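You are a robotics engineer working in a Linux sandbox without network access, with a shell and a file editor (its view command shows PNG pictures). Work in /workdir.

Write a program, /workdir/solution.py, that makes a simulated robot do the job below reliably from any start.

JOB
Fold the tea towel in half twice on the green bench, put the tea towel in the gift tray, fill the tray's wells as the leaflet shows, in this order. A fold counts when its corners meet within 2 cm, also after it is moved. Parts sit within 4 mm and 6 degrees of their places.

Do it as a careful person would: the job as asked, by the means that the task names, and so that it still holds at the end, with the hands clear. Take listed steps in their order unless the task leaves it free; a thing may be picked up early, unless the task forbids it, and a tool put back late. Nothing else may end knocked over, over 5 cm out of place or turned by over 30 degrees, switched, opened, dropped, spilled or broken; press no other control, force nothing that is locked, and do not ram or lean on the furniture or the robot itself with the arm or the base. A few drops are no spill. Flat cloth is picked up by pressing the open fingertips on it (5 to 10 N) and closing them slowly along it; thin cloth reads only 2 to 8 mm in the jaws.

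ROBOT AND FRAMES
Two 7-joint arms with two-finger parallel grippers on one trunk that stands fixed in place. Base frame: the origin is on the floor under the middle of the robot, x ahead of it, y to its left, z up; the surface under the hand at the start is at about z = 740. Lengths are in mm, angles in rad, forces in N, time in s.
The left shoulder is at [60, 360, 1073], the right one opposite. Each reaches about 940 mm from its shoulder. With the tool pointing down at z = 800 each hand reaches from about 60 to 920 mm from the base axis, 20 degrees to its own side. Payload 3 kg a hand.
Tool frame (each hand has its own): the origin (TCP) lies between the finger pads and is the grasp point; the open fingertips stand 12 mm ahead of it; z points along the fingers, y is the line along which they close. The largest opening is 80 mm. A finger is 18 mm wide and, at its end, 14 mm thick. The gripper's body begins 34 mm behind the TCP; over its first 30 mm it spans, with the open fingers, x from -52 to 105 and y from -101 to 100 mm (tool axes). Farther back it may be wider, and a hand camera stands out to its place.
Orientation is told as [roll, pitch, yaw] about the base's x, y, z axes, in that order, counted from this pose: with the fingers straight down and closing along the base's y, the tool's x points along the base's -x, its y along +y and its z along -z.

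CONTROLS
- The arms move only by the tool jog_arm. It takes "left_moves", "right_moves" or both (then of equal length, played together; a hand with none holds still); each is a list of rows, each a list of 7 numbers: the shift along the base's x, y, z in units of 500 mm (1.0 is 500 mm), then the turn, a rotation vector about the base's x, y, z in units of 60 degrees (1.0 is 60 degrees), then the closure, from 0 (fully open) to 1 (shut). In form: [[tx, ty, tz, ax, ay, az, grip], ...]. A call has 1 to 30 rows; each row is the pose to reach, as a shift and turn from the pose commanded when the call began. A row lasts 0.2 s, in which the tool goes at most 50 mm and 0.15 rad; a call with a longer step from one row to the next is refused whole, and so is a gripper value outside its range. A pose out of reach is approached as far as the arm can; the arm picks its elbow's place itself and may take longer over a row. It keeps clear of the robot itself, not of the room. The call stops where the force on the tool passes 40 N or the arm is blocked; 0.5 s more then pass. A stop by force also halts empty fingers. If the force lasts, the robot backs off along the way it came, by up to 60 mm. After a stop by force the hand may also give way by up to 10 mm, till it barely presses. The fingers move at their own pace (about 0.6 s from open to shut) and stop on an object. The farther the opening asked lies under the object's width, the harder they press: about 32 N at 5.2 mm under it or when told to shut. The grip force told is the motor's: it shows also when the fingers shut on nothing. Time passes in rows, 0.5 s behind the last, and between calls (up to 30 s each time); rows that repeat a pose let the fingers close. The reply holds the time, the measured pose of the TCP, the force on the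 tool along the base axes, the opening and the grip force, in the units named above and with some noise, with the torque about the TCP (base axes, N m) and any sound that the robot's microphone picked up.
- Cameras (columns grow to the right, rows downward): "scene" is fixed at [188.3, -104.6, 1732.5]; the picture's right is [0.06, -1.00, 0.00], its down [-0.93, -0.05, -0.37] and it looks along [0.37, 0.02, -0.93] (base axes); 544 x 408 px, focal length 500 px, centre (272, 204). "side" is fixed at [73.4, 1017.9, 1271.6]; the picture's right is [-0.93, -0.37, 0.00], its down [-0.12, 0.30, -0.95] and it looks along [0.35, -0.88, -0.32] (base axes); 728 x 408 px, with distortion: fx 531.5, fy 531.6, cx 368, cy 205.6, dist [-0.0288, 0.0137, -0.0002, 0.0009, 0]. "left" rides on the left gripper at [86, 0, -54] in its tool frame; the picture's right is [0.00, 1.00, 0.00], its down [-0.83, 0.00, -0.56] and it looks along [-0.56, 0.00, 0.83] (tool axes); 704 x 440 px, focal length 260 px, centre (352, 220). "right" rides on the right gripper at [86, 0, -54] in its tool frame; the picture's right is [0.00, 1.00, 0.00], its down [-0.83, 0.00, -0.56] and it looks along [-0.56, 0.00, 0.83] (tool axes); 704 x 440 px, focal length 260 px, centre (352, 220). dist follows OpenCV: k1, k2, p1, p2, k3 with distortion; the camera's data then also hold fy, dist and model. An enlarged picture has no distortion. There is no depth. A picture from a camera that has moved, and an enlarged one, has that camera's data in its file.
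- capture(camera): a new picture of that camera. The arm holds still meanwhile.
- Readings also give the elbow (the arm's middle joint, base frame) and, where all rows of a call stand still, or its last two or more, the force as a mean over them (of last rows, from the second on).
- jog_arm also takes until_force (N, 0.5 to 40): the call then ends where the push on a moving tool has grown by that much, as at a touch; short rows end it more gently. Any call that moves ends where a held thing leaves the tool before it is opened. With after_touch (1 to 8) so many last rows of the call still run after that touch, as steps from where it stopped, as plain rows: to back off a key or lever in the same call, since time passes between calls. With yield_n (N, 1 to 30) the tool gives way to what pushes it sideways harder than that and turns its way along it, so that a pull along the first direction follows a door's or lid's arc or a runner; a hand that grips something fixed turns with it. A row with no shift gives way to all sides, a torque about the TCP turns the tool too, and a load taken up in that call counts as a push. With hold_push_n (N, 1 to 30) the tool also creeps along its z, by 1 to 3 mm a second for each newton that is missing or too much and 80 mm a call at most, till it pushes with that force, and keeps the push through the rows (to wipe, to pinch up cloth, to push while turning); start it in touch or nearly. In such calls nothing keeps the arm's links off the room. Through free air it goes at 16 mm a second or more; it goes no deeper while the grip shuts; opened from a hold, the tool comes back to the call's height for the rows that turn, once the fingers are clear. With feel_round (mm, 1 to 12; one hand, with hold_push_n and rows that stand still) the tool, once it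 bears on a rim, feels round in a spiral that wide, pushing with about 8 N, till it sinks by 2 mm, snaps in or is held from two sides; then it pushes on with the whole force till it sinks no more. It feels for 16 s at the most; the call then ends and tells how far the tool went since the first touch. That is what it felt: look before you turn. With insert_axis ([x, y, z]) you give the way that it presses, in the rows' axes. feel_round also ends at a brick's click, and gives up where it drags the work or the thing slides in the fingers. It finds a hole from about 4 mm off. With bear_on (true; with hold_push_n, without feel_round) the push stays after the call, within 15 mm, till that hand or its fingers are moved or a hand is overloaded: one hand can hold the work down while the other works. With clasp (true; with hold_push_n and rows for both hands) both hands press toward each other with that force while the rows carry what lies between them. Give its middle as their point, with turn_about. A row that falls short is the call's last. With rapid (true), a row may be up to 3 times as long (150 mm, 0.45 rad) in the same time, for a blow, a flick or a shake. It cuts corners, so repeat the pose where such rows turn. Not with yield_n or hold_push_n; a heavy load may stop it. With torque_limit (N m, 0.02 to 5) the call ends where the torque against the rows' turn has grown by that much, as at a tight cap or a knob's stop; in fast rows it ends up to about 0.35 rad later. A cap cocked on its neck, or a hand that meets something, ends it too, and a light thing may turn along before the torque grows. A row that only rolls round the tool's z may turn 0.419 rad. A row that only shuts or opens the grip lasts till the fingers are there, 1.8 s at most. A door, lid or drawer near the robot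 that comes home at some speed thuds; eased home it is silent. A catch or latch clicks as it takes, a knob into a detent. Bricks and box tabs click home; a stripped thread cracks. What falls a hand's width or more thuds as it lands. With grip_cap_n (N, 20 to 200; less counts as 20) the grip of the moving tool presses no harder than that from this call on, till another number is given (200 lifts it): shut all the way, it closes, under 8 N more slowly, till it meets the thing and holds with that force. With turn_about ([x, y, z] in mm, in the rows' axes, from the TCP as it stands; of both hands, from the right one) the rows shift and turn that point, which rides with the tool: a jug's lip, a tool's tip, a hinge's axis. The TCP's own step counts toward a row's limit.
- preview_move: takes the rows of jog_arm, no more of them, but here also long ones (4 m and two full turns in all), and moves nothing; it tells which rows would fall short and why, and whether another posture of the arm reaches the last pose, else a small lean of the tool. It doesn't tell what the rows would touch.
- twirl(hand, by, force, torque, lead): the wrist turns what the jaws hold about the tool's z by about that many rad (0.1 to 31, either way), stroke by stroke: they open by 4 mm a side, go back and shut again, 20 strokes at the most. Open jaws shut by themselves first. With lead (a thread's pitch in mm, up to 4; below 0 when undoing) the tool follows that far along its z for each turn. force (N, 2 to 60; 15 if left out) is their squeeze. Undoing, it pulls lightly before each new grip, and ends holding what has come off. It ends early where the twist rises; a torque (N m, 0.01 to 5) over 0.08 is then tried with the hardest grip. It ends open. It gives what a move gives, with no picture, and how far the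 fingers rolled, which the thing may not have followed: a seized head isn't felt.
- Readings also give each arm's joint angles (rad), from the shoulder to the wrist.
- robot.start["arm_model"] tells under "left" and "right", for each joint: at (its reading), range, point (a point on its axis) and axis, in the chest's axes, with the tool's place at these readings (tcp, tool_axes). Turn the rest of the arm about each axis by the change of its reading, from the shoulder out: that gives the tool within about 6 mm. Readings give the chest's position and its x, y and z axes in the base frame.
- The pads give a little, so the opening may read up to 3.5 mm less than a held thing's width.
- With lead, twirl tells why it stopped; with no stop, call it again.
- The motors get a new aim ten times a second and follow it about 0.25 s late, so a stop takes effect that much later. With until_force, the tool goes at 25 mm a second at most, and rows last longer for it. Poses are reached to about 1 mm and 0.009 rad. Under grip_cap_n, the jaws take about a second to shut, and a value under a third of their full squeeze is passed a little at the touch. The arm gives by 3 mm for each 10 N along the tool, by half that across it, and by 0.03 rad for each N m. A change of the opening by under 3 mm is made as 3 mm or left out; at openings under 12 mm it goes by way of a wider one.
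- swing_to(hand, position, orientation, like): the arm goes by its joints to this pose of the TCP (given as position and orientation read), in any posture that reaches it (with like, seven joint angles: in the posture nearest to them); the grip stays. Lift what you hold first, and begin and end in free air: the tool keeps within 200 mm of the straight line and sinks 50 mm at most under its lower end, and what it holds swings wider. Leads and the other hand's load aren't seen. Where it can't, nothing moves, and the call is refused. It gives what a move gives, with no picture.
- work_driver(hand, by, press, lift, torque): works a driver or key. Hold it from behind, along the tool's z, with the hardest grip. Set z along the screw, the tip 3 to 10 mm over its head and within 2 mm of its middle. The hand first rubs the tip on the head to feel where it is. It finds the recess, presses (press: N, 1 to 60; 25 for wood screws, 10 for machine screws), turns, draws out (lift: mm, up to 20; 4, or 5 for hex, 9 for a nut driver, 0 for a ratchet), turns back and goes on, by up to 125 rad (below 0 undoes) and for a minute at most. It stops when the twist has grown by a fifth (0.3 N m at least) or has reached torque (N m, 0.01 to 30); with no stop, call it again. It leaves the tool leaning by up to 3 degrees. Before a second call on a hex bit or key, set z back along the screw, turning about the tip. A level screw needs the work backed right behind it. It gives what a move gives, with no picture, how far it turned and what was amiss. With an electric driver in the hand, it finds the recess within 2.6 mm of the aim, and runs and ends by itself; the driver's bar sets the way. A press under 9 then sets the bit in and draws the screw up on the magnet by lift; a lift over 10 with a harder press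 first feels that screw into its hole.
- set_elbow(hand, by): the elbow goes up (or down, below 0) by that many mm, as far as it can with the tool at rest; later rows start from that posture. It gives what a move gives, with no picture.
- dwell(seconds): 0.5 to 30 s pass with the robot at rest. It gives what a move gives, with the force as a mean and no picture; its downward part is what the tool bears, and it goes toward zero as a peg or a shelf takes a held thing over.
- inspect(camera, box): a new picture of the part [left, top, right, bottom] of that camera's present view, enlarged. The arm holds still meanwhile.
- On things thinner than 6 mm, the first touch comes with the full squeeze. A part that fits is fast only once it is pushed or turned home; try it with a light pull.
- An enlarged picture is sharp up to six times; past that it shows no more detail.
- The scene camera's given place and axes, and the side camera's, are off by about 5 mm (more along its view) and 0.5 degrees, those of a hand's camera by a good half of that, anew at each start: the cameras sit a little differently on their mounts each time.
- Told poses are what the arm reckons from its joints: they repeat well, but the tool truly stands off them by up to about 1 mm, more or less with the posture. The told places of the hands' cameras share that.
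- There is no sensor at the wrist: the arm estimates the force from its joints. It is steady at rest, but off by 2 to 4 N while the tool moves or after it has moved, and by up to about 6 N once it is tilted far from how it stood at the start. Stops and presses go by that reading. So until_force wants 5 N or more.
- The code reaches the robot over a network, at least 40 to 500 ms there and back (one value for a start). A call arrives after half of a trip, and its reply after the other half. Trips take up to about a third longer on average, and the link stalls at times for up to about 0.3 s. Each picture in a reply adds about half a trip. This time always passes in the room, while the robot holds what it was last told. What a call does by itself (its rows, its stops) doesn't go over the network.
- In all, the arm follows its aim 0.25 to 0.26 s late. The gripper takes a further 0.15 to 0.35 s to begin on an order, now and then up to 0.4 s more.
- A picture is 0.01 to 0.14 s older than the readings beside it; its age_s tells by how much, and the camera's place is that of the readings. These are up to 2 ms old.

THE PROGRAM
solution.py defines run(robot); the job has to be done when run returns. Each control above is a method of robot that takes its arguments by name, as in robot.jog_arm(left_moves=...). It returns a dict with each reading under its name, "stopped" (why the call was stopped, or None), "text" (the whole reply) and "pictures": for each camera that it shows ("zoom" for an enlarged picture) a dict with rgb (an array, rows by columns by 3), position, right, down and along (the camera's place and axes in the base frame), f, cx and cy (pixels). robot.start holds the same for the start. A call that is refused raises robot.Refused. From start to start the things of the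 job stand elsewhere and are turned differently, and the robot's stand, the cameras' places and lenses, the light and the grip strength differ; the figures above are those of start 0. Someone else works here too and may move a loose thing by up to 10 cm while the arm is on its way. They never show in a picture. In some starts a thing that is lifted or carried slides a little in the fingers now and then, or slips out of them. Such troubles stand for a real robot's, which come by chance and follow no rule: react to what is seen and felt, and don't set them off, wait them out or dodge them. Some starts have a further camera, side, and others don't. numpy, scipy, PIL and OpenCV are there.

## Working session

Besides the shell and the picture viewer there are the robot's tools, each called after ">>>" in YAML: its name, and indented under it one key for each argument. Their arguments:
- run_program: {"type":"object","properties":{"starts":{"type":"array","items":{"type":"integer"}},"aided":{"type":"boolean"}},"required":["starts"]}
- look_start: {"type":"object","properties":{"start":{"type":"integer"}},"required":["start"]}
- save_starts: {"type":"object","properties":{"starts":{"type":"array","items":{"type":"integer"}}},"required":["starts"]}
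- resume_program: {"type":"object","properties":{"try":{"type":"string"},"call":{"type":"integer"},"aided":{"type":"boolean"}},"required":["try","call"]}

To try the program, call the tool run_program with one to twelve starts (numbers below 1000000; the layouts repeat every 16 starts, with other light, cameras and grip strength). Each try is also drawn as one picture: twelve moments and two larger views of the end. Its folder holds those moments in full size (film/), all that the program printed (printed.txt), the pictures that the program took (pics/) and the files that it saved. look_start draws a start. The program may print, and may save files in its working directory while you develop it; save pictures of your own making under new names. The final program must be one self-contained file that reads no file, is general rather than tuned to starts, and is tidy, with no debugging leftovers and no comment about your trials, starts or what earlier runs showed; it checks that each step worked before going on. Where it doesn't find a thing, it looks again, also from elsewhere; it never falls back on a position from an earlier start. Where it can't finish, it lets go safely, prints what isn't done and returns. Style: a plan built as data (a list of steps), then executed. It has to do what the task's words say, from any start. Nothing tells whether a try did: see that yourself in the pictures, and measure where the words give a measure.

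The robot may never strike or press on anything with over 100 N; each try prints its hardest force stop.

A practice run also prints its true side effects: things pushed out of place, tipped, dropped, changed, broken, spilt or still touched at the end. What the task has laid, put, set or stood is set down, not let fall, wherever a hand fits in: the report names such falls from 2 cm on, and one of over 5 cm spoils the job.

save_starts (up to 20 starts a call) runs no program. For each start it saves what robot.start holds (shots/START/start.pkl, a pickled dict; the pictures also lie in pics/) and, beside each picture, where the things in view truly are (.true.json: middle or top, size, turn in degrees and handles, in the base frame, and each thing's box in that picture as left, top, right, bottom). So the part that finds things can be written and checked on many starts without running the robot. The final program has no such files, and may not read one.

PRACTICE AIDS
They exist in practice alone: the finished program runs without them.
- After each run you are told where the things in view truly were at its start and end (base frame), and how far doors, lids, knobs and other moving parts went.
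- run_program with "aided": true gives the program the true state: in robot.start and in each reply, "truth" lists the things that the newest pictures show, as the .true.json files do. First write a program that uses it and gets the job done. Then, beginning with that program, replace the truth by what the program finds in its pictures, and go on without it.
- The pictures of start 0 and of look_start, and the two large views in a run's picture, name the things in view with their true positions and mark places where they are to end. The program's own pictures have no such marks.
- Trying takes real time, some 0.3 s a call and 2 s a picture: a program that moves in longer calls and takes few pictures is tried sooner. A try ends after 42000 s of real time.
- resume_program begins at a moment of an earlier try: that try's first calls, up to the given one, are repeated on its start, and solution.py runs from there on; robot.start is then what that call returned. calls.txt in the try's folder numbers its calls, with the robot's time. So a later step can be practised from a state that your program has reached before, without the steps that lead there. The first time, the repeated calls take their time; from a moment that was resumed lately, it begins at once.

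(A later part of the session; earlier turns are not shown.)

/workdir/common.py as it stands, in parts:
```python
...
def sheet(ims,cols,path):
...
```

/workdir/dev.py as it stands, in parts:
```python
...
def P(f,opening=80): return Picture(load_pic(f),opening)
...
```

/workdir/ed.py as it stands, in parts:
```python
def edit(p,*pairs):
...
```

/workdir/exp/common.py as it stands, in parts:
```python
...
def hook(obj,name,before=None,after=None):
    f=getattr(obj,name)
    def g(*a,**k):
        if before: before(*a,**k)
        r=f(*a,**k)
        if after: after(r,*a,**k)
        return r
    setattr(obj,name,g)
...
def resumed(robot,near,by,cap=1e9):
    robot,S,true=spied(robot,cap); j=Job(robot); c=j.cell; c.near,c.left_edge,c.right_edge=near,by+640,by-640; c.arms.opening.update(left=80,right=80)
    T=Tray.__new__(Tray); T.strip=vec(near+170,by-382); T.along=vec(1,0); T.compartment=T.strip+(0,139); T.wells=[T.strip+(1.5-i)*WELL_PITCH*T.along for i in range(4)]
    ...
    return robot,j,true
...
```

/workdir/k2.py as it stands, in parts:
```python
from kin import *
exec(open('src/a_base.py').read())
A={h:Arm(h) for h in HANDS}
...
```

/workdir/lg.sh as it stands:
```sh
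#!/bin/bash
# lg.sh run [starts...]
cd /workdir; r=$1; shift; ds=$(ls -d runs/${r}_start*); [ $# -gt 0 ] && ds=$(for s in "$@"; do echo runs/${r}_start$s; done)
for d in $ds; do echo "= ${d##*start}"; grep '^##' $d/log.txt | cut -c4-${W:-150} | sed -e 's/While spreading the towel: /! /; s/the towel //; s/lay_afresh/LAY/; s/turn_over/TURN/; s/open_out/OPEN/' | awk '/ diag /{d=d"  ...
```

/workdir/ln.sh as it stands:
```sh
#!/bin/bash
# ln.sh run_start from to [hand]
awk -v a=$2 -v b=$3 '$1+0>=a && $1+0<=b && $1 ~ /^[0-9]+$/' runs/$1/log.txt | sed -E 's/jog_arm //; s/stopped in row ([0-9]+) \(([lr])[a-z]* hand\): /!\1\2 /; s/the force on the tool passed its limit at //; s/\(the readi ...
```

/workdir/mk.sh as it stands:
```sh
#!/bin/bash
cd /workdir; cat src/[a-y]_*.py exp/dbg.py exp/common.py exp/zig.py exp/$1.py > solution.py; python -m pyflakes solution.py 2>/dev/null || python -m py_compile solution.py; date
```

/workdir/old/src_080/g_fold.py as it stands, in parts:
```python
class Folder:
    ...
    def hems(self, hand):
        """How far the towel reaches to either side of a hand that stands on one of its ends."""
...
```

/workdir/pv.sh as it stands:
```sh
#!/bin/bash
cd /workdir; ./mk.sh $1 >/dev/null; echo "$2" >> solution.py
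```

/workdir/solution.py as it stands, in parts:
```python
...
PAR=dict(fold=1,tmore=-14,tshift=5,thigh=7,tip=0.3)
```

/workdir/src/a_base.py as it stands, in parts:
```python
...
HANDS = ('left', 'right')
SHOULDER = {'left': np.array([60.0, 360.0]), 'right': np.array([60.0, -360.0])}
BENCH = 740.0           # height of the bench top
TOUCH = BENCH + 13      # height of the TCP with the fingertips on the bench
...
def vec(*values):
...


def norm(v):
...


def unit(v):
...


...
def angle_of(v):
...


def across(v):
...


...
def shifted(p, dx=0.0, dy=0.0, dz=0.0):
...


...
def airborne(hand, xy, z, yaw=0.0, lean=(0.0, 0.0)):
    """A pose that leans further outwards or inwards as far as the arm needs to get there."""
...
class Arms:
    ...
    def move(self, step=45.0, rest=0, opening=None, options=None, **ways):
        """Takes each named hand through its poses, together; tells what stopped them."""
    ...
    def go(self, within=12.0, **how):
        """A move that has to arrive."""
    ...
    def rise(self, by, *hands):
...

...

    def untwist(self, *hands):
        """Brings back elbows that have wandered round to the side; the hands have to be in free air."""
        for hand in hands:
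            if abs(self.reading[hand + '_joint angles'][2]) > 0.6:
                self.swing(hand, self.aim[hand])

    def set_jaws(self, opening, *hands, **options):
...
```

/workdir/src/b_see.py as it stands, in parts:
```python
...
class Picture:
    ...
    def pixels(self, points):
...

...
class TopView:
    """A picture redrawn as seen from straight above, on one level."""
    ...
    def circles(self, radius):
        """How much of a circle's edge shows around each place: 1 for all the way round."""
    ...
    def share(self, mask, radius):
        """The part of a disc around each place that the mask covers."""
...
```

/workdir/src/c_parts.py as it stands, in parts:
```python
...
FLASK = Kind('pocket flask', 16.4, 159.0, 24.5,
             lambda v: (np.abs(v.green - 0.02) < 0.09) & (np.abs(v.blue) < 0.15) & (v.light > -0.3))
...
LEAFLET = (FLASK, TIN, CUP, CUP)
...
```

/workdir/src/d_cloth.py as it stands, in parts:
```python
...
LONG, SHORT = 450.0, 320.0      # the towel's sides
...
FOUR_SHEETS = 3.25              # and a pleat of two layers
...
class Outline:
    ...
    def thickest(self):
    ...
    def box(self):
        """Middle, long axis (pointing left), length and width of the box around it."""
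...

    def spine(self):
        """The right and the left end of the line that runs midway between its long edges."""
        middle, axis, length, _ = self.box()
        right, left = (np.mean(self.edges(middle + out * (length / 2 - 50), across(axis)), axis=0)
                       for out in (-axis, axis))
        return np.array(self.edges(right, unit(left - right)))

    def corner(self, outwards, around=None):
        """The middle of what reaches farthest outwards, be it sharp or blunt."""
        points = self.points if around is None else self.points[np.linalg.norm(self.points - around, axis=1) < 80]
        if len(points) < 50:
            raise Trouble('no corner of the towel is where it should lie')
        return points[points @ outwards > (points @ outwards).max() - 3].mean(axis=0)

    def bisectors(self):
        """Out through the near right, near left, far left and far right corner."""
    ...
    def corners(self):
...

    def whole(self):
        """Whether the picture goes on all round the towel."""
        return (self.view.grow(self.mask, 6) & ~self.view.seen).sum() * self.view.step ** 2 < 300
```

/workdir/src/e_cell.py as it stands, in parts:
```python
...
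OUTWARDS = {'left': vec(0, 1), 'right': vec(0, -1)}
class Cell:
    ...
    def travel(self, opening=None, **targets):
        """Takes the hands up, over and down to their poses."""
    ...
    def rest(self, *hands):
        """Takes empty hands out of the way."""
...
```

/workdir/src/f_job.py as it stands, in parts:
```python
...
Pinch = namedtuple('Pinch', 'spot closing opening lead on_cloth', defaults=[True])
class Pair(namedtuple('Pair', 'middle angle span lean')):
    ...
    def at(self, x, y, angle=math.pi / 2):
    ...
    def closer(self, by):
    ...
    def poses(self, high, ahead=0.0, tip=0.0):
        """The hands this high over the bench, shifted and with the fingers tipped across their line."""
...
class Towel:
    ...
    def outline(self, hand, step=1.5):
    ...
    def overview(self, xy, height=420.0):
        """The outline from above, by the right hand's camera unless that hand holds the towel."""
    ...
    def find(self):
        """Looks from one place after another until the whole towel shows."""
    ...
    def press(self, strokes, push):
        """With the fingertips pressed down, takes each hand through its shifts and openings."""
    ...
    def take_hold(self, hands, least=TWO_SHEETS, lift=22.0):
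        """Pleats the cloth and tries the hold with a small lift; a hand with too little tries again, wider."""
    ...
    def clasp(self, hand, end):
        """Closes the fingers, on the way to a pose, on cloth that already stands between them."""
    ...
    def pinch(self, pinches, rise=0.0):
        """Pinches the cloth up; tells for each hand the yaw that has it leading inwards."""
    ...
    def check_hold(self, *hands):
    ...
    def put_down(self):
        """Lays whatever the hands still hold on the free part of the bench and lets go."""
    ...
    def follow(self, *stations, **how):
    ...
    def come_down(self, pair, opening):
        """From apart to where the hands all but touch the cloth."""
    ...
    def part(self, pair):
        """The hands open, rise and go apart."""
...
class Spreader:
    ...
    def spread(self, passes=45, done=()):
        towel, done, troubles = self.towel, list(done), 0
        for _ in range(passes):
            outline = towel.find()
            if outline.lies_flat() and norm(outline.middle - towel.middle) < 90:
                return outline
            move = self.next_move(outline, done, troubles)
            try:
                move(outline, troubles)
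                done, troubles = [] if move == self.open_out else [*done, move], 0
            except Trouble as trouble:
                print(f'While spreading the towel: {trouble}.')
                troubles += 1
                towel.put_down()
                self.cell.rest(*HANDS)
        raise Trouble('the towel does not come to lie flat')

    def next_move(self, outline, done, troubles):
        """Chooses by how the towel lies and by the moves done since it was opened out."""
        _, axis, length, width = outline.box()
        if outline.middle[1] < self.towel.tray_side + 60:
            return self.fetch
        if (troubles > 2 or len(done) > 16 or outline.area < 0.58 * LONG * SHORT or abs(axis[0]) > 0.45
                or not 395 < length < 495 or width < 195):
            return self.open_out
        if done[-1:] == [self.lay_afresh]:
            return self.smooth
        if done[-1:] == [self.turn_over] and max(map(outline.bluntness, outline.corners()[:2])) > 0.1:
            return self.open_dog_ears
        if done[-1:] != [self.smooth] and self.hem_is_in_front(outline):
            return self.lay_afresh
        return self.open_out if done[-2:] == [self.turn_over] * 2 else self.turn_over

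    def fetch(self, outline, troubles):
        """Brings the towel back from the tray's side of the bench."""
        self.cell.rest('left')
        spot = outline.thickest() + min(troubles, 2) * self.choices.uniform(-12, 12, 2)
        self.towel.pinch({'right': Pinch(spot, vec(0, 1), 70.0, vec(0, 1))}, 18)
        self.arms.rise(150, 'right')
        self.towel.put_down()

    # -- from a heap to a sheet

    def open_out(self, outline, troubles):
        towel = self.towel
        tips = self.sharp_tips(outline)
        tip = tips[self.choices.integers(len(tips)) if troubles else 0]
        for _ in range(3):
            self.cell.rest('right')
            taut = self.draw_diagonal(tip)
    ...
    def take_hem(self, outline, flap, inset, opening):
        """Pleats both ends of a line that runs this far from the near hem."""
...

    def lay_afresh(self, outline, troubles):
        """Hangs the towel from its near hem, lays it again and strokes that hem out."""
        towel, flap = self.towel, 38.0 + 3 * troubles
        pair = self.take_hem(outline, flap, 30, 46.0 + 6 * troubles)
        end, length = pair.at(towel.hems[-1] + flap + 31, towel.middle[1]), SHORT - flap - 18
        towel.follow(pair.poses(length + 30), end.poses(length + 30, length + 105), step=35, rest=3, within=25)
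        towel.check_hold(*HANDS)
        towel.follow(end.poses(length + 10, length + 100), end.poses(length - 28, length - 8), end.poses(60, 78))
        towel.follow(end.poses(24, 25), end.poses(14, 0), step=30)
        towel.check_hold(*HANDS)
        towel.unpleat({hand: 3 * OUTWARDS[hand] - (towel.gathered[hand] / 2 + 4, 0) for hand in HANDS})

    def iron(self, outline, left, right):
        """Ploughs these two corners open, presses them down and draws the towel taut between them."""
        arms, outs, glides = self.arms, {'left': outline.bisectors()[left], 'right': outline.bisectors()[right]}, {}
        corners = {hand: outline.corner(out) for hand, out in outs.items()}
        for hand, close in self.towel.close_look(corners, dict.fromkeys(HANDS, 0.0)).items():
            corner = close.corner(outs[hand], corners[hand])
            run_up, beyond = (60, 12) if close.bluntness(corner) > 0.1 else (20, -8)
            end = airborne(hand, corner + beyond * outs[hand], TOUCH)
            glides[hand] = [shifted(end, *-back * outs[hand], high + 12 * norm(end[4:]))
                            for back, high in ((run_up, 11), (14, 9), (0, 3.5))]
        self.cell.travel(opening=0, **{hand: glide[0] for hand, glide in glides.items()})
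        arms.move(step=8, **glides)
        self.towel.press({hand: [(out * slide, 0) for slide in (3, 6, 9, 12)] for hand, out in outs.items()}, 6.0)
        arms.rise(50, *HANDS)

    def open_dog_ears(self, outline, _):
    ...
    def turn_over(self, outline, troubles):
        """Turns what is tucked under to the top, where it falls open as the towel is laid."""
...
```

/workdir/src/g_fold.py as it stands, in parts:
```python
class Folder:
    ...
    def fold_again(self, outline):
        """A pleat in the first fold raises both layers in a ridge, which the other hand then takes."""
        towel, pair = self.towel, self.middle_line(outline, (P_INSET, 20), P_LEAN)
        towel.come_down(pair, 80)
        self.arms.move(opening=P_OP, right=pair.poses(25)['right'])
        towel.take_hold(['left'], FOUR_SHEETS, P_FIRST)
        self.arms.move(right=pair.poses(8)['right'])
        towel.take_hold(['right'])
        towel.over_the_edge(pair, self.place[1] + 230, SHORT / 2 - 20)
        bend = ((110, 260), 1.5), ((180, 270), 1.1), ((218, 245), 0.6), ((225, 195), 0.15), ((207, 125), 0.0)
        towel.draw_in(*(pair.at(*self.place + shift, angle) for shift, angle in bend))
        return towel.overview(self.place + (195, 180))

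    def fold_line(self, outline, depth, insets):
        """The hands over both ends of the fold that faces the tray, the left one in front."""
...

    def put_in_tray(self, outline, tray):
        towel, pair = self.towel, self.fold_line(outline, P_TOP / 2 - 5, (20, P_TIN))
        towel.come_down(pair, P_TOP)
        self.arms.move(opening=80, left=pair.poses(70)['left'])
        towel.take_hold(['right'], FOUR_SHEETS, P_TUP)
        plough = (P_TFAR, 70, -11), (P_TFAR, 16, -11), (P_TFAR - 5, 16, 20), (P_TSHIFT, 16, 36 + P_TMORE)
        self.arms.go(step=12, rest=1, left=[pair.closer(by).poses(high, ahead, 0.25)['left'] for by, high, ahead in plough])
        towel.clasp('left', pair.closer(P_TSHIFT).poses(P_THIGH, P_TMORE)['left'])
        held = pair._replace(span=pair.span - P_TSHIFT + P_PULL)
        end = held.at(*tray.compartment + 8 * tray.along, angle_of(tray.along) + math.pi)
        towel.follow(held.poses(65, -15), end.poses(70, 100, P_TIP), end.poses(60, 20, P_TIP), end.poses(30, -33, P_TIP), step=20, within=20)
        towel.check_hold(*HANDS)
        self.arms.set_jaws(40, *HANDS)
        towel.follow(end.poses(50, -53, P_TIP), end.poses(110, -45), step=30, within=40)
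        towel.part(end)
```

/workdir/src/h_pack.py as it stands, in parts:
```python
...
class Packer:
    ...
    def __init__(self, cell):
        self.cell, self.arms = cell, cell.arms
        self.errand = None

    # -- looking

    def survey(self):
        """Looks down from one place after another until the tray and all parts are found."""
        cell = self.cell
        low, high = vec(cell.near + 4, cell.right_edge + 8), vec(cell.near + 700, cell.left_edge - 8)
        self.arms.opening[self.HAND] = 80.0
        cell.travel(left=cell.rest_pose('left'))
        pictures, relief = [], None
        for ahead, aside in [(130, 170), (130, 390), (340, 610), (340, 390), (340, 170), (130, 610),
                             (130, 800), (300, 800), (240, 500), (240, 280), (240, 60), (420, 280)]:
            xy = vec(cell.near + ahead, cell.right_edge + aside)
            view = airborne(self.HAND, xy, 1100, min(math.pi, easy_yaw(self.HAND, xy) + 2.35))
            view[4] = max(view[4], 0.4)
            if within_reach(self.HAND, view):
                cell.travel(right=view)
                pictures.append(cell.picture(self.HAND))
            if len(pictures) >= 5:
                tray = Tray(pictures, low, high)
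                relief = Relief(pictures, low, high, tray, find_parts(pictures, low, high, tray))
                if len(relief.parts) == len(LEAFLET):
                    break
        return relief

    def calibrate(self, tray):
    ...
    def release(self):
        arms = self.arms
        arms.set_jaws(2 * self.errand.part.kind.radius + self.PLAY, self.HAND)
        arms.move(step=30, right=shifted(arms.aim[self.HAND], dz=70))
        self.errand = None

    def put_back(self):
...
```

View /workdir/v/a.png

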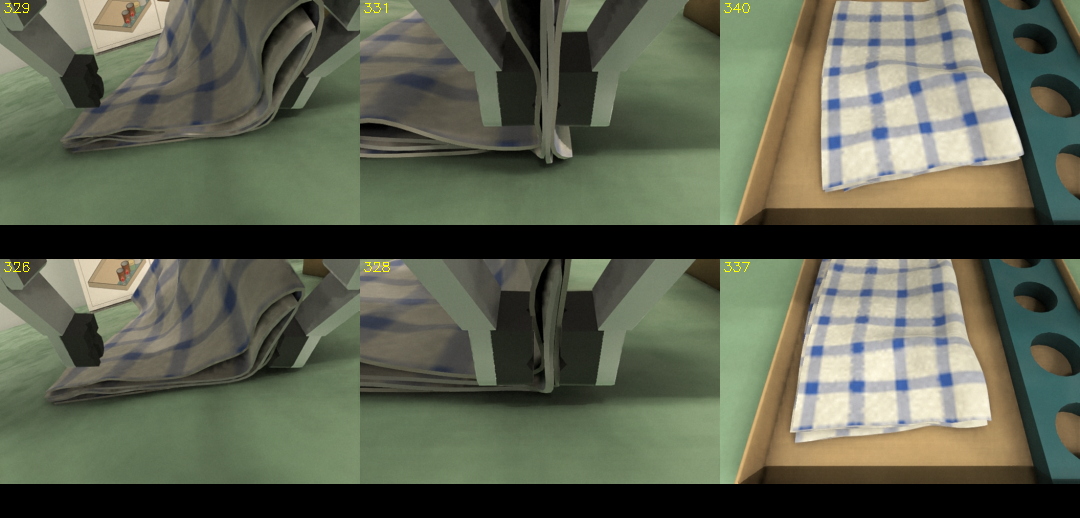

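```bash
cd /workdir; W=190 ./ln.sh 107_start61 316 352 r | grep -v capture | sed -E 's/fill_well>//' | tail -24; grep -n '^##' runs/107_start61/log.txt | tail -12 | cut -c1-130; grep '^##' runs/107_start64/log.txt | grep -E 'Could|only' | cut -c1-140; cat src/c_parts.py
```

```text
322 take_stock>survey>travel t=777  | r [600 -434 962] F[0 -2 -1] w54.3 J0.6,0.2,-0.8,0.2,-0.2
323 take_stock>survey>travel t=782  | r [474 -516 1091] F[-1 1 0] w80.1 J0.6,-0.8,-0.9,-0.7,-2.4
324 take_stock>survey>travel t=784  | r [462 -524 1100] F[-0 -2 -1] w80.1 J0.6,-0.9,-0.9,-0.8,-2.6
326 take_stock>survey>travel t=787  | r [462 -304 1100] F[1 -2 -1] w80.1 J0.8,-0.8,-0.6,-0.7,-2.5
328 take_stock>survey>travel t=790  | r [672 -84 1100] F[-0 -1 -0] w80.1 J1.1,0.2,-0.7,-0.0,-2.7
330 take_stock>survey>travel t=794  | r [671 -304 1100] F[2 -2 -0] w80.1 J0.9,0.0,-0.8,-0.1,-3.0
332 take_stock>survey>travel t=796  | r [672 -524 1100] F[0 0 -0] w80.1 J0.7,0.1,-1.0,0.3,-3.4
334 seat>pinpoint>travel t=803  | r [549 -443 1012] F[1 -2 -1] w80.1 J0.7,-0.2,-0.9,-0.2,-0.4
335 seat>pinpoint>travel t=805  | r [532 -431 940] F[-1 -1 -0] w80.1 J0.7,-0.0,-0.8,-0.0,-0.2
337 bring>pinpoint>travel t=809  | r [392 -618 899] F[-1 -3 1] w64.9 J0.5,-0.2,-1.2,-0.3,-0.5
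339 seat>bring t=812  | r [392 -619 831] F[-0 -1 0] w64.9 J1.4,-0.3,-2.2,-0.2,-0.7
340 seat>bring t=814  | r [392 -620 798] F[-1 -2 -1] w64.9 J1.7,-0.4,-2.5,-0.2,-0.7
341 seat>bring>set_jaws t=816  | r [393 -619 798] F[-1 -1 -1] w42.5 J1.7,-0.4,-2.5,-0.2,-0.7
342 seat>bring t=820  | r [534 -433 846] F[0 -2 -0] w41.8 J2.6,-0.2,-2.8,-0.1,-0.2
343 seat>lower t=822 !6r touch| r [534 -433 830] F[0 1 0] w41.8 J2.6,-0.3,-2.9,-0.6,0.2
344 seat>lower t=823 !3r touch| r [535 -434 830] F[-2 -0 1] w41.8 J2.5,-0.3,-2.8,-0.7,0.3
345 seat t=839 !3r it sank and bears again, or is held from two sides| r [533 -431 821] F[1 -1 1] w41.8 J2.5,-0.4,-2.8,-1.0,0.7
346 let_go>put_back t=843  | r [393 -620 818] F[-1 -1 -1] w41.8 J1.4,-0.4,-2.4,-0.9,-0.2
347 let_go>put_back>lower t=845 !5r touch| r [393 -620 806] F[-0 -2 -2] w41.8 J1.6,-0.4,-2.5,-0.9,-0.1
348 let_go>put_back>lower t=846 !2r touch| r [393 -620 806] F[-2 -2 -2] w41.8 J1.6,-0.4,-2.5,-0.9,-0.1
349 put_back>release>set_jaws t=847  | r [393 -620 806] F[-2 -2 -1] w64.9 J1.6,-0.4,-2.5,-0.9,-0.1
350 let_go>put_back>release t=849  | r [392 -619 875] F[-0 -2 -1] w64.9 J0.8,-0.4,-1.7,-0.7,-0.3
351 let_go>put_down>let_go t=850  | r [393 -619 875] F[-1 -2 -0] w64.9 J0.8,-0.4,-1.7,-0.7,-0.3
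352 put_down>let_go>set_jaws t=851  | r [393 -619 876] F[0 -2 0] w79.9 J0.8,-0.4,-1.7,-0.7,-0.3
453:## #348 846s  lower tea tin 6.8 up48
487:## #381 916s survey only ['pocket flask', 'copper cup', 'copper cup']
488:## #381 916s Could not stand the tea tin in well 2: no tea tin stands on the bench.
518:## #410 987s survey only ['pocket flask', 'copper cup', 'copper cup']
519:## #410 987s Could not stand the tea tin in well 2: no tea tin stands on the bench.
549:## #439 1056s survey only ['pocket flask', 'copper cup', 'copper cup']
550:## #439 1056s Could not stand the tea tin in well 2: no tea tin stands on the bench.
580:## #468 1126s survey only ['pocket flask', 'copper cup', 'copper cup']
581:## #468 1126s Could not stand the tea tin in well 2: no tea tin stands on the bench.
611:## #497 1197s survey only ['pocket flask', 'copper cup', 'copper cup']
612:## #497 1197s Could not stand the tea tin in well 2: no tea tin stands on the bench.
616:## #500 1210s Not done: stand the tea tin in well 2; stand the copper cup in well 3; stand the copper cup in well 4; take the 
## #467 1173s survey only ['tea tin', 'copper cup', 'copper cup']
## #467 1173s Could not stand the pocket flask in well 1: no pocket flask stands on the bench.
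## #491 1229s Could not stand the pocket flask in well 1: something is no longer where it was seen.
## #522 1293s survey only ['tea tin', 'copper cup', 'copper cup']
## #522 1293s Could not stand the pocket flask in well 1: no pocket flask stands on the bench.
## #542 1339s Could not stand the pocket flask in well 1: something is no longer where it was seen.


# ---------------------------------------------------------------- the parts and the tray

# A part is known by its round top: that circle's radius, its height and its colour.
Kind = namedtuple('Kind', 'name radius height girth colour')
Part = namedtuple('Part', 'kind xy foot')

FLASK = Kind('pocket flask', 16.4, 159.0, 24.5,
             lambda v: (np.abs(v.green - 0.02) < 0.09) & (np.abs(v.blue) < 0.15) & (v.light > -0.3))
TIN = Kind('tea tin', 21.4, 68.7, 21.5, lambda v: (v.blue < -0.7) & (v.green > 0.17))
CUP = Kind('copper cup', 24.6, 61.0, 25.5, lambda v: (v.green < 0.13) & (v.blue < 0.15))

# The leaflet: with the wells on the right they hold, from the far end, these parts.
LEAFLET = (FLASK, TIN, CUP, CUP)
WELL_RADII = (24.7, 21.1, 22.0, 22.0)
WELL_PITCH = 68.0
TRAY_FLOOR, WELL_RIM, TRAY_RIM = BENCH + 4, BENCH + 25, BENCH + 35


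def find_circle(picture, near, z, radius, colour=None, within=12.0):
    """The middle of a level circle that lies close to a place, or None."""
    view = TopView(picture, near - radius - within - 8, near + radius + within + 8, z, 0.7)
    score = view.circles(radius) * (np.linalg.norm(view.xy - near, axis=-1) < within)
    peak = np.maximum(score - 0.8 * score.max(), 0)
    if score.max() < 0.42:
        return None
    middle = view.low + view.step * vec(*ndimage.center_of_mass(peak))
    if colour and colour(view)[np.linalg.norm(view.xy - middle, axis=-1) < radius - 4].mean() < 0.6:
        return None
    return middle


def find_parts(pictures, low, high, tray):
    """The upright parts whose tops show at the same place in two pictures."""
    parts = []
    for kind in dict.fromkeys(LEAFLET):
        views = [TopView(picture, low, high, BENCH + 2 + kind.height) for picture in pictures]
        scores = [v.circles(kind.radius) * v.share(v.seen & kind.colour(v), kind.radius - 4) for v in views]
        agreed = np.sort([ndimage.maximum_filter(score, 3) for score in scores], axis=0)[-2]
        total = np.sum(scores, axis=0)
        for _ in range(LEAFLET.count(kind)):
            if agreed.max() > 0.36:
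                best = np.unravel_index(np.argmax(total * (agreed > 0.9 * agreed.max())), total.shape)
                xy = views[0].xy[best]
                parts.append(Part(kind, xy, TRAY_FLOOR if tray.covers(xy) else BENCH))
                agreed[np.linalg.norm(views[0].xy - xy, axis=-1) < 45] = 0
    return parts


class Tray:
    """The gift tray, found by its teal strip of wells."""

    def __init__(self, pictures, low, high):
        views = [TopView(picture, low, high, WELL_RIM) for picture in pictures]
        view = views[0]
        teal = sum(v.seen & (np.abs(v.blue - 0.35) < 0.15) & (np.abs(v.green - 0.17) < 0.08) for v in views)
        patches, count = ndimage.label(view.grow(teal >= 2, 6))
        strip = (teal >= 2) & (patches == 1 + np.argmax(np.bincount(patches.ravel(), minlength=2)[1:]))
        if not count or strip.sum() < 500:
            raise Trouble('the gift tray is not in view')
        middle, sides, degrees = cv2.minAreaRect(view.xy[strip].astype(np.float32))
        if not (255 < max(sides) < 290 and 55 < min(sides) < 95):
            raise Trouble('the gift tray is not wholly in view')
        self.strip = vec(*middle)
        self.along = heading(math.radians(degrees) + (0 if sides[0] > sides[1] else math.pi / 2))
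        green = np.any([v.bench() for v in views], axis=0)
        beside = self.strip + np.linspace(-90, 90, 10)[:, None] * self.along
        if view.at(green, beside + 110 * across(self.along)).sum() > view.at(green, beside - 110 * across(self.along)).sum():
            self.along = -self.along
        self.wells = [self.strip + (1.5 - i) * WELL_PITCH * self.along for i in range(len(LEAFLET))]
        self.compartment = self.strip + 139 * across(self.along)

    def covers(self, xy, margin=0.0):
        offsets = xy - self.strip
        return ((np.abs(offsets @ self.along) < 140 + margin)
                & (np.abs(offsets @ across(self.along) - 102) < 143 + margin))

    def corners(self):
        return np.array([self.strip + a * self.along + b * across(self.along) for a in (-140, 140) for b in (-41, 245)])

    def holds(self, part, well, within=12.0):
        return part.kind is LEAFLET[well] and norm(part.xy - self.wells[well]) < within


class Relief:
    """How high the things on the bench stand, for keeping the hand off them."""

    def __init__(self, pictures, low, high, tray, parts):
        views = [TopView(picture, low, high, BENCH, 4.0) for picture in pictures]
        self.view = view = views[0]
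        self.tray, self.parts = tray, parts
        known = tray.covers(view.xy, 12) | np.any([v.bench() for v in views], axis=0)
        for part in parts:
            known |= np.linalg.norm(view.xy - part.xy, axis=-1) < 60
        towel = view.grow(np.any([v.towel() for v in views], axis=0), 8) & ~known
        other = view.grow(view.grow(view.grow(~known & ~towel, -8), 40), -32)
        sloping = np.minimum(260, 10 + 2.2 * view.step * ndimage.distance_transform_edt(other))
        self.fixed = BENCH + np.maximum(other * sloping, 60 * towel)
        self.fixed[tray.covers(view.xy, 3)] = TRAY_RIM

    def is_filled(self, well):
        return any(self.tray.holds(part, well) for part in self.parts)

    def loose_parts(self):
        return [part for part in self.parts if not any(self.tray.holds(part, well) for well in range(len(LEAFLET)))]

    def without(self, taken, slope=8):
        """The heights with one part taken away; they fall off steeply beside each thing."""
        heights = self.fixed
        for part in self.parts:
            if part is not taken:
                gap = np.linalg.norm(self.view.xy - part.xy, axis=-1) - part.kind.girth - 3
                heights = np.maximum(heights, part.foot + part.kind.height - slope * np.maximum(gap, 0))
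        return heights
```

```bash
cd /workdir && W=150 ./ln.sh 107_start64 486 492 r; grep -c . runs/107_start64/calls.txt; python - <<'E'
import glob,json,numpy as np,cv2
fs=sorted(glob.glob('runs/107_start64/pics/*right.json'))
for f in fs[-75:-25]:
    d=json.load(open(f))
    if 1000<d['position'][2]<1090: print(f.split('/')[-1],d['position'])
E
```

```text
486 capture fill_well>take_stock>survey
487 seat>pinpoint>travel t=1224  | r [574 -324 1019] F[-1 2 0] w79.9 J-0.2,-0.1,0.3,0.0,-0.5
488 seat>pinpoint>travel t=1226  | r [602 -426 940] F[-1 2 -0] w79.9 J-0.3,0.2,0.2,-0.0,-0.1
489 capture fill_well>seat>pinpoint
490 bring>pinpoint>travel t=1229  | r [566 -339 992] F[-0 2 -1] w55.1 J-0.2,-0.0,0.3,0.0,0.1
491 capture seat>bring>pinpoint
492 let_go>put_down>let_go t=1230  | r [566 -338 992] F[-0 2 -1] w55.1 J-0.2,-0.0,0.3,0.0,0.1
673
548_right.json [478.7, -333.3, 1045.5]
601_right.json [477.5, -332.8, 1046.1]
637_right.json [300.7, -624.2, 1043.4]
```

```bash
cd /workdir && python - <<'E'
import cv2,numpy as np
a=cv2.imread('runs/107_start64/pics/548_right.png'); b=cv2.imread('runs/107_start64/pics/637_right.png')
cv2.imwrite('v/a.png',cv2.resize(np.hstack([a,b]),None,fx=0.7,fy=0.7,interpolation=cv2.INTER_AREA))
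E
ls runs/107_start64/pics | grep -E '^5(1[0-9]|2[0-9]|3[0-9]|4[0-9])_right.png' | tr '\n' ' '; cat tp.py | head -30; cat common.py
```

```text
511_right.png 513_right.png 515_right.png 517_right.png 519_right.png 521_right.png 523_right.png 531_right.png 533_right.png 535_right.png 537_right.png 539_right.png 541_right.png 543_right.png 546_right.png 548_right.png from dev import *
import time
ims=[]
for s in DS:
    fs=dpics(s); X0,by=bench_of(f'start{s}'); ps=[P(f) for f in fs[4:8]]
    low,high=vec(X0+8,by-630),vec(X0+620,by+250); t0=time.time()
    tray=Tray(ps,low,high); parts=find_parts(ps,low,high,tray); R=Relief(ps,low,high,tray,parts)
    o=[]
    for p in parts:
        e=min((p.xy-t['centre'][:2] for t in tr(s,p.kind.name)),key=norm); o.append(f"{p.kind.name[-3:]}{e.round()}")
    for k,f in zip((FLASK,TIN,CUP),fs[9:12]):
        pic=P(f); c=min((vec(*t['centre'][:2]) for t in tr(s,k.name)),key=lambda c:norm(c-pic.position[:2]))
        m=find_circle(pic,c+3,BENCH+k.height,k.radius,k.colour); o.append('None' if m is None else str((m-c).round(1)))
    pic=P(fs[2]); w=[find_circle(pic,tray.wells[i],WELL_RIM,WELL_RADII[i]) for i in range(4)]
    print(s,(tray.strip-[X0+170,by-382]).round(),tray.along.round(2),*o,[None if x is None else (x-[X0+272-68*i,by-382]).round(1).tolist() for i,x in enumerate(w)],round(time.time()-t0,1))
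    ims.append(up(np.dstack([np.clip(R.without(None)-740,0,255).astype(np.uint8)]*3),str(s)))
sheet(ims,5,'v/a.png')
import numpy as np, cv2, json, pickle, glob
from PIL import Image
def load_start(s):
    return pickle.load(open(f'/workdir/shots/{s}/start.pkl','rb'))
def truth(s):
    seen=[]
    for f in sorted(glob.glob(f'/workdir/shots/{s}/pics/*.true.json')):
        for t in json.load(open(f))['things']:
            t=dict(t); t.pop('box',None)
            if t not in seen: seen.append(t)
    return seen
def load_pic(png):
    p=json.load(open(png[:-4]+'.json'))
    for k in ('position','right','down','along','dist'):
        if k in p: p[k]=np.array(p[k],float)
    p['rgb']=np.array(Image.open(png).convert('RGB'))
    return p
def proj(p,X):
    X=np.asarray(X,float); d=X-p['position']
    z=d@p['along']; x=d@p['right']/z; y=d@p['down']/z
    if 'dist' in p and p['dist'] is not None:
        k1,k2,p1,p2,k3=p['dist']; r2=x*x+y*y
        g=1+k1*r2+k2*r2*r2+k3*r2**3
        x,y=x*g+2*p1*x*y+p2*(r2+2*x*x), y*g+p1*(r2+2*y*y)+2*p2*x*y
    return np.stack([p['cx']+p['f']*x,p['cy']+p.get('fy',p['f'])*y],-1)
def ortho(p,x0,x1,y0,y1,z,res=1.0):
    xs=np.arange(x1,x0,-res); ys=np.arange(y1,y0,-res)
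    X,Y=np.meshgrid(xs,ys,indexing='ij')
    uv=proj(p,np.stack([X,Y,np.full_like(X,z)],-1)).astype(np.float32)
    return cv2.remap(p['rgb'],uv[...,0]-0.5,uv[...,1]-0.5,cv2.INTER_CUBIC)
def sheet(ims,cols,path):
    h=max(i.shape[0] for i in ims); w=max(i.shape[1] for i in ims)
    rows=(len(ims)+cols-1)//cols
    S=np.zeros((rows*h,cols*w,3),np.uint8)
    for k,i in enumerate(ims):
        if i.ndim==2: i=np.dstack([i]*3)
        S[(k//cols)*h:(k//cols)*h+i.shape[0],(k%cols)*w:(k%cols)*w+i.shape[1]]=i
    Image.fromarray(S).save(path)
```

View /workdir/v/a.png

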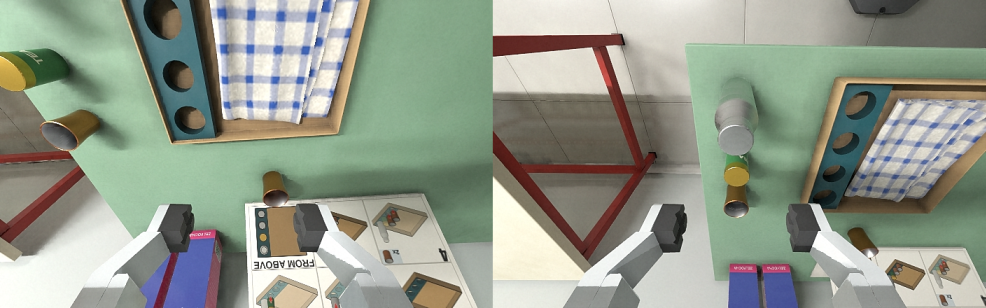

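```bash
cd /workdir && cat dev.py | head -20; cat > fk.py <<'E'
from dev import *
ims=[]
ps=[P(f'runs/107_start64/pics/{n}_right.png') for n in range(531,544,2)]
for c in vec(387,-624),vec(566,-339):
    o=[]
    for p in ps:
        v=TopView(p,c-40,c+40,BENCH+2+FLASK.height); a=v.circles(FLASK.radius); b=v.share(v.seen&FLASK.colour(v),FLASK.radius-4); m=np.linalg.norm(v.xy-c,axis=-1)<12
        i=np.unravel_index(np.argmax(a*m),a.shape); o.append(f'{a[i]:.2f}*{b[i]:.1f}@{(v.xy[i]-c).astype(int)} l{v.light[i]:.2f} g{v.green[i]:.2f} b{v.blue[i]:.2f}')
        v=TopView(p,c-60,c+60,BENCH+2+FLASK.height,1.0); at=(p.pixels(np.dstack([v.xy,np.full(v.xy.shape[:2],901)]))-0.5).clip(-9999,9999).astype(np.float32); ims.append(cv2.remap(np.ascontiguousarray(p.rgb),at,None,cv2.INTER_LINEAR))
    print('\n'.join(o)); print()
sheet(ims,7,'v/a.png')
E
python fk.py
```

```text
import glob,re,os,sys,json
from common import load_pic, sheet, truth
import numpy as np, cv2
for f in sorted(glob.glob('/workdir/src/[a-y]_*.py')): exec(compile(open(f).read(),f,'exec'))
def pics(run,name=''):
    return [f for f in sorted(glob.glob(f'/workdir/runs/{run}/pics/*.png')) if name in os.path.basename(f)]
def P(f,opening=80): return Picture(load_pic(f),opening)
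def rgb_top(p,v,z=742):
    at=(p.pixels(np.dstack([v.xy,np.full(v.xy.shape[:2],z)]))-0.5).clip(-9999,9999).astype(np.float32)
    return cv2.remap(np.ascontiguousarray(p.rgb),at,None,cv2.INTER_LINEAR)
def outline(im,m,c=(255,0,0)):
    im=np.ascontiguousarray(im); cs,_=cv2.findContours(m.astype(np.uint8),cv2.RETR_LIST,cv2.CHAIN_APPROX_NONE); cv2.drawContours(im,cs,-1,c,1); return im
def mark(im,v,xy,c=(255,255,0),r=3):
    i=(np.asarray(xy)[:2]-v.low)/v.step; cv2.circle(im,(int(round(i[1])),int(round(i[0]))),int(r),c,1)
def up(im,text=''):
    im=np.ascontiguousarray(im[::-1,::-1]); cv2.putText(im,text,(3,14),0,0.45,(255,255,0)); return im
def tr(s,name): return [t for t in truth(s%16) if t['name']==name]
def pic_at(r,c):
    L=[l.split() for l in open(f'/workdir/runs/{r}/log.txt') if l[0].isdigit()]
    caps=[int(l[0]) for l in L if l[1] in('capture','inspect')]
0.50*1.0@[4 0] l0.70 g0.01 b-0.02
0.32*1.0@[6 0] l0.59 g0.01 b-0.02
0.00*0.0@[-40 -40] l0.00 g0.00 b0.00
0.00*-0.0@[ 8 -8] l0.24 g0.04 b-0.02
0.00*0.0@[-40 -40] l0.00 g0.00 b0.00
0.00*0.0@[-40 -40] l0.00 g0.00 b0.00
0.00*0.0@[-40 -40] l0.00 g0.00 b0.00

0.49*1.0@[2 4] l0.43 g0.03 b-0.11
0.27*0.7@[10  0] l0.27 g0.02 b-0.10
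0.12*0.0@[-8  8] l-1.90 g0.20 b0.31
0.37*0.9@[6 4] l0.10 g0.03 b-0.10
0.03*-0.0@[-10   2] l-0.20 g-0.08 b0.53
0.19*0.0@[ 6 10] l-2.04 g0.23 b0.23
0.00*0.0@[-40 -40] l0.00 g0.00 b0.00
```

View /workdir/v/a.png

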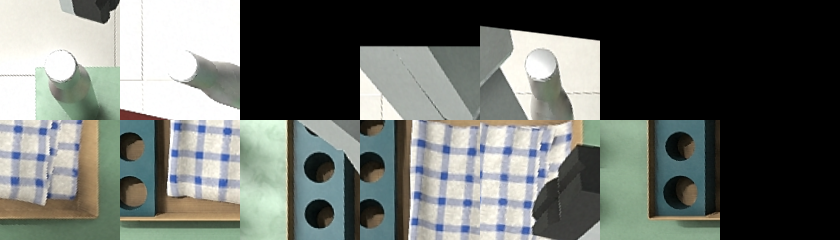

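```bash
cd /workdir && python - <<'E'
from ed import edit
edit('src/c_parts.py',
('''def find_parts(pictures, low, high, tray):
    """The upright parts whose tops show at the same place in two pictures."""''',
'''def find_parts(pictures, low, high, tray, stood):
    """The upright parts whose tops show at the same place in two pictures; less will do where one was stood."""'''),
('''        scores = [v.circles(kind.radius) * v.share(v.seen & kind.colour(v), kind.radius - 4) for v in views]
        agreed = np.sort([ndimage.maximum_filter(score, 3) for score in scores], axis=0)[-2]
''','''        scores = [v.circles(kind.radius) * v.share(v.seen & kind.colour(v), kind.radius - 4) * (1 - 0.45 * v.towel())
                  for v in views]
        agreed = np.sort([ndimage.maximum_filter(score, 3) for score in scores], axis=0)[-2]
        agreed += 0.15 * np.any([np.linalg.norm(views[0].xy - xy, axis=-1) < 10 for xy in stood[kind]], axis=0)
'''))
edit('src/a_base.py',("[2]) > 0.6:","[2]) > most:"),("def untwist(self, *hands):","def untwist(self, *hands, most=0.6):"))
edit('src/h_pack.py',
("        self.errand = None\n\n    # -- looking","        self.errand, self.stood = None, {kind: [] for kind in LEAFLET}\n\n    # -- looking"),
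("find_parts(pictures, low, high, tray))","find_parts(pictures, low, high, tray, self.stood))"),
("                    break\n        return relief","                    break\n        self.arms.untwist(self.HAND, most=0.25)\n        return relief"),
("        arms.move(step=30, right=shifted(arms.aim[self.HAND], dz=70))\n","        arms.move(step=30, right=shifted(arms.aim[self.HAND], dz=70))\n        self.stood[self.errand.part.kind].append(arms.aim[self.HAND][:2])\n"))
edit('src/d_cloth.py',
(("    def spine(self):","    def corner(self"),""),
("    def whole(self):",'''    def lies_folded(self):
        _, _, length, width = self.box()
        return 0.82 * length * width < self.area < 0.58 * LONG * SHORT and length < SHORT + 40

    def whole(self):'''))
edit('src/f_job.py',
(("        if outline.middle[1] < self.towel.tray_side + 60:","            return self.open_out\n        if done[-1:] == [self.lay"),
'''        if outline.middle[1] < self.towel.tray_side + 60 or outline.lies_folded() or troubles % 5 == 4:
            return self.shake_out
        if (troubles > 2 or len(done) > 16 or outline.area < 0.58 * LONG * SHORT or abs(axis[0]) > 0.45
                or not (436 if len(done) > 3 else 395) < length < 495 or width < 195):
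'''),
("done, troubles = [] if move == self.open_out else [*done, move], 0","done, troubles = [] if move in (self.shake_out, self.open_out) else [*done, move], 0"),
(("    def fetch(self","    # -- from a heap"),
'''    def shake_out(self, outline, troubles):
        """Lifts the towel by its top layer alone, so that it falls open, and brings it to the free place."""
        corner = outline.corner(unit(vec(-1, 1)))
        spot = outline.thickest() if troubles else corner + 65 * unit(outline.middle - corner)
        spot = spot + min(troubles, 2) * self.choices.uniform(-12, 12, 2)
        self.cell.rest('left')
        self.towel.pinch({'right': Pinch(spot, across(unit(spot - SHOULDER['right'])), 38.0, vec(0, 1))}, 12)
        self.arms.rise(150, 'right')
        self.towel.put_down()

'''),
(("    def lay_afresh","    def iron"),
'''    def lay_afresh(self, outline, troubles):
        """Hangs the towel from its near hem and lays it again, with that hem over the bench's edge."""
        towel, flap = self.towel, 38.0 + 3 * troubles
        pair = self.take_hem(outline, flap, 30, 46.0 + 6 * troubles)
        edge, length = pair.at(self.cell.near, towel.middle[1]), SHORT - flap - 18
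        towel.follow(pair.poses(length + 30), edge.poses(length + 30, length + 150), step=35, rest=3, within=25)
        towel.check_hold(*HANDS)
        towel.follow(edge.poses(length + 10, length + 145), edge.poses(length - 28, length + 37), edge.poses(65, 120),
                     edge.poses(55, 10, -0.3), edge.poses(35, -22, -0.3), within=20)
        towel.check_hold(*HANDS)
        self.arms.set_jaws(60, *HANDS)
        towel.follow(edge.poses(120, 30), within=40)
        self.draw_back(towel.overview(towel.middle))

    def draw_back(self, outline):
        """Slides the far corners back, so that the near hem comes in over the edge."""
        starts, strokes = {}, {}
        for hand, corner, out in zip(HANDS, outline.corners()[2:], outline.bisectors()[2:]):
            way = vec(np.clip(self.towel.hems[1] - corner[0], 80, 145), 0) + 3 * OUTWARDS[hand]
            end = airborne(hand, corner - 25 * out + way, TOUCH)
            starts[hand] = shifted(end, *-way, 7 + 12 * norm(end[4:]))
            strokes[hand] = [(way * part, 0) for part in np.linspace(0.1, 1, 10)]
        self.cell.travel(opening=0, **starts)
        self.towel.press(strokes, 6.0)
        self.arms.rise(50, *HANDS)

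'''))
edit('src/g_fold.py',
("(P_INSET, 20), P_LEAN)","(43, 20), 0.25)"),("opening=P_OP,","opening=40,"),("FOUR_SHEETS, P_FIRST)","FOUR_SHEETS, 35)"),
(("    def put_in_tray",None),
'''    def put_in_tray(self, outline, tray):
        """One hand lifts the closed corner; a finger of the other runs along under the fold and stands it up."""
        towel, pair = self.towel, self.fold_line(outline, 25, (20, 25))
        towel.come_down(pair, 60)
        self.arms.move(opening=80, left=pair.poses(70)['left'])
        towel.take_hold(['right'], FOUR_SHEETS, 85)
        plough = (65, 70, -11), (65, 16, -11), (60, 16, 20), (13, 16, 27)
        self.arms.go(step=12, rest=1, left=[pair.closer(by).poses(high, ahead, 0.25)['left'] for by, high, ahead in plough])
        towel.clasp('left', pair.closer(13).poses(9, -9)['left'])
        pair = pair.closer(4)
        end = pair.at(*tray.compartment + 4 * tray.along, angle_of(tray.along) + math.pi)
        towel.follow(pair.poses(65, -15), end.poses(70, 100, 0.2), end.poses(60, 20, 0.2), end.poses(30, -35, 0.2),
                     step=20, within=20)
        towel.check_hold(*HANDS)
        self.arms.set_jaws(40, *HANDS)
        towel.follow(end.poses(50, -55, 0.2), end.poses(110, -45), step=30, within=40)
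        towel.part(end)
'''))
edit('exp/common.py',("'fetch'","'shake_out'"))
E
cat > exp/s9.py <<'E'
def run(robot):
    robot,j,true=resumed(robot,380,0); T=j.towel; S=j.spreader
    hook(Spreader,'draw_back',before=lambda s,o:print(' back',o.corners()[2:].ravel(),robot.cor.ravel()))
    try:
        if PAR.get('turn'): S.turn_over(T.find(),0); S.spread(4,[S.turn_over])
        else: S.spread(3)
    except Trouble as e: print(e)
    except Exception: print('CRASH',traceback.format_exc()[-240:])
E
./pv.sh s9 "PAR=dict(turn=1)"
```

```text
(no output)
```

>>> resume_program:
  try: "073_start56"
  call: 236
  aided: true

```text
start 56: the program ran to its end; ended at 686 s after 51 calls; force stops 0; side effects: none; picture: runs/119_start56/film.png
truly, at the start (base frame, mm): tea towel middle [589.0, 253.0, 759.0], its own corners [[551.0, 177.0, 741.0], [627.0, 156.0, 741.0], [574.0, 331.0, 741.0], [508.0, 360.0, 741.0]], 26% lying open; green bench top [745.0, 0.0, 740.0], turned 90.0 degrees; gift tray top [550.0, -243.0, 744.0], turned 90.0 degrees; copper cup middle [661.0, -60.0, 770.0], turned 137.0 degrees; copper cup middle [758.0, -225.0, 770.0], turned -139.0 degrees; tea tin middle [805.0, -10.0, 775.0], turned 116.0 degrees; pocket flask middle [778.0, -418.0, 820.0], turned 134.0 degrees; gift tray middle [550.0, -280.0, 757.0], turned -90.0 degrees; gift leaflet middle [988.0, -21.0, 873.0], turned -88.0 degrees
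truly, at the end (base frame, mm): tea towel middle [578.0, 269.0, 741.0], its own corners [[420.0, 499.0, 742.0], [742.0, 494.0, 741.0], [736.0, 39.0, 741.0], [411.0, 46.0, 741.0]], 100% lying open; green bench top [745.0, 0.0, 740.0], turned 90.0 degrees; gift tray top [550.0, -243.0, 744.0], turned 90.0 degrees; copper cup middle [560.0, -566.0, 770.0], turned 139.0 degrees; copper cup middle [758.0, -225.0, 770.0], turned -139.0 degrees; tea tin middle [650.0, -567.0, 775.0], turned 118.0 degrees; pocket flask middle [440.0, -567.0, 820.0], turned 133.0 degrees
```

```bash
cd /workdir; W=200 ./lg.sh 119; cp runs/119_start56/views.png v/a.png
```

```text
= 56
#2 start 462x332 a104 k2.2 N-3 F-0 R2 L1 z[1,12,7,0] 
#15 TURN 462x253 a79 k2.0 N-5 F6 R152 L149 z[0,1,4,16]  g[54,54] p[2.7,2.7]
#26  back [606.8 491.3 611.1  40.4] [364. 493. 660. 608. 490. 741. 608.  39. 743. 373.  41. 659.] g[46,46]
#32 LAY 463x333 a105 k2.2 N-5 F-3 R-6 L-5 z[0,2,2,0] 
#51 smooth 464x330 a104 k2.2 N-3 F-5 R-5 L-2 z[0,1,0,0] FLAT
```

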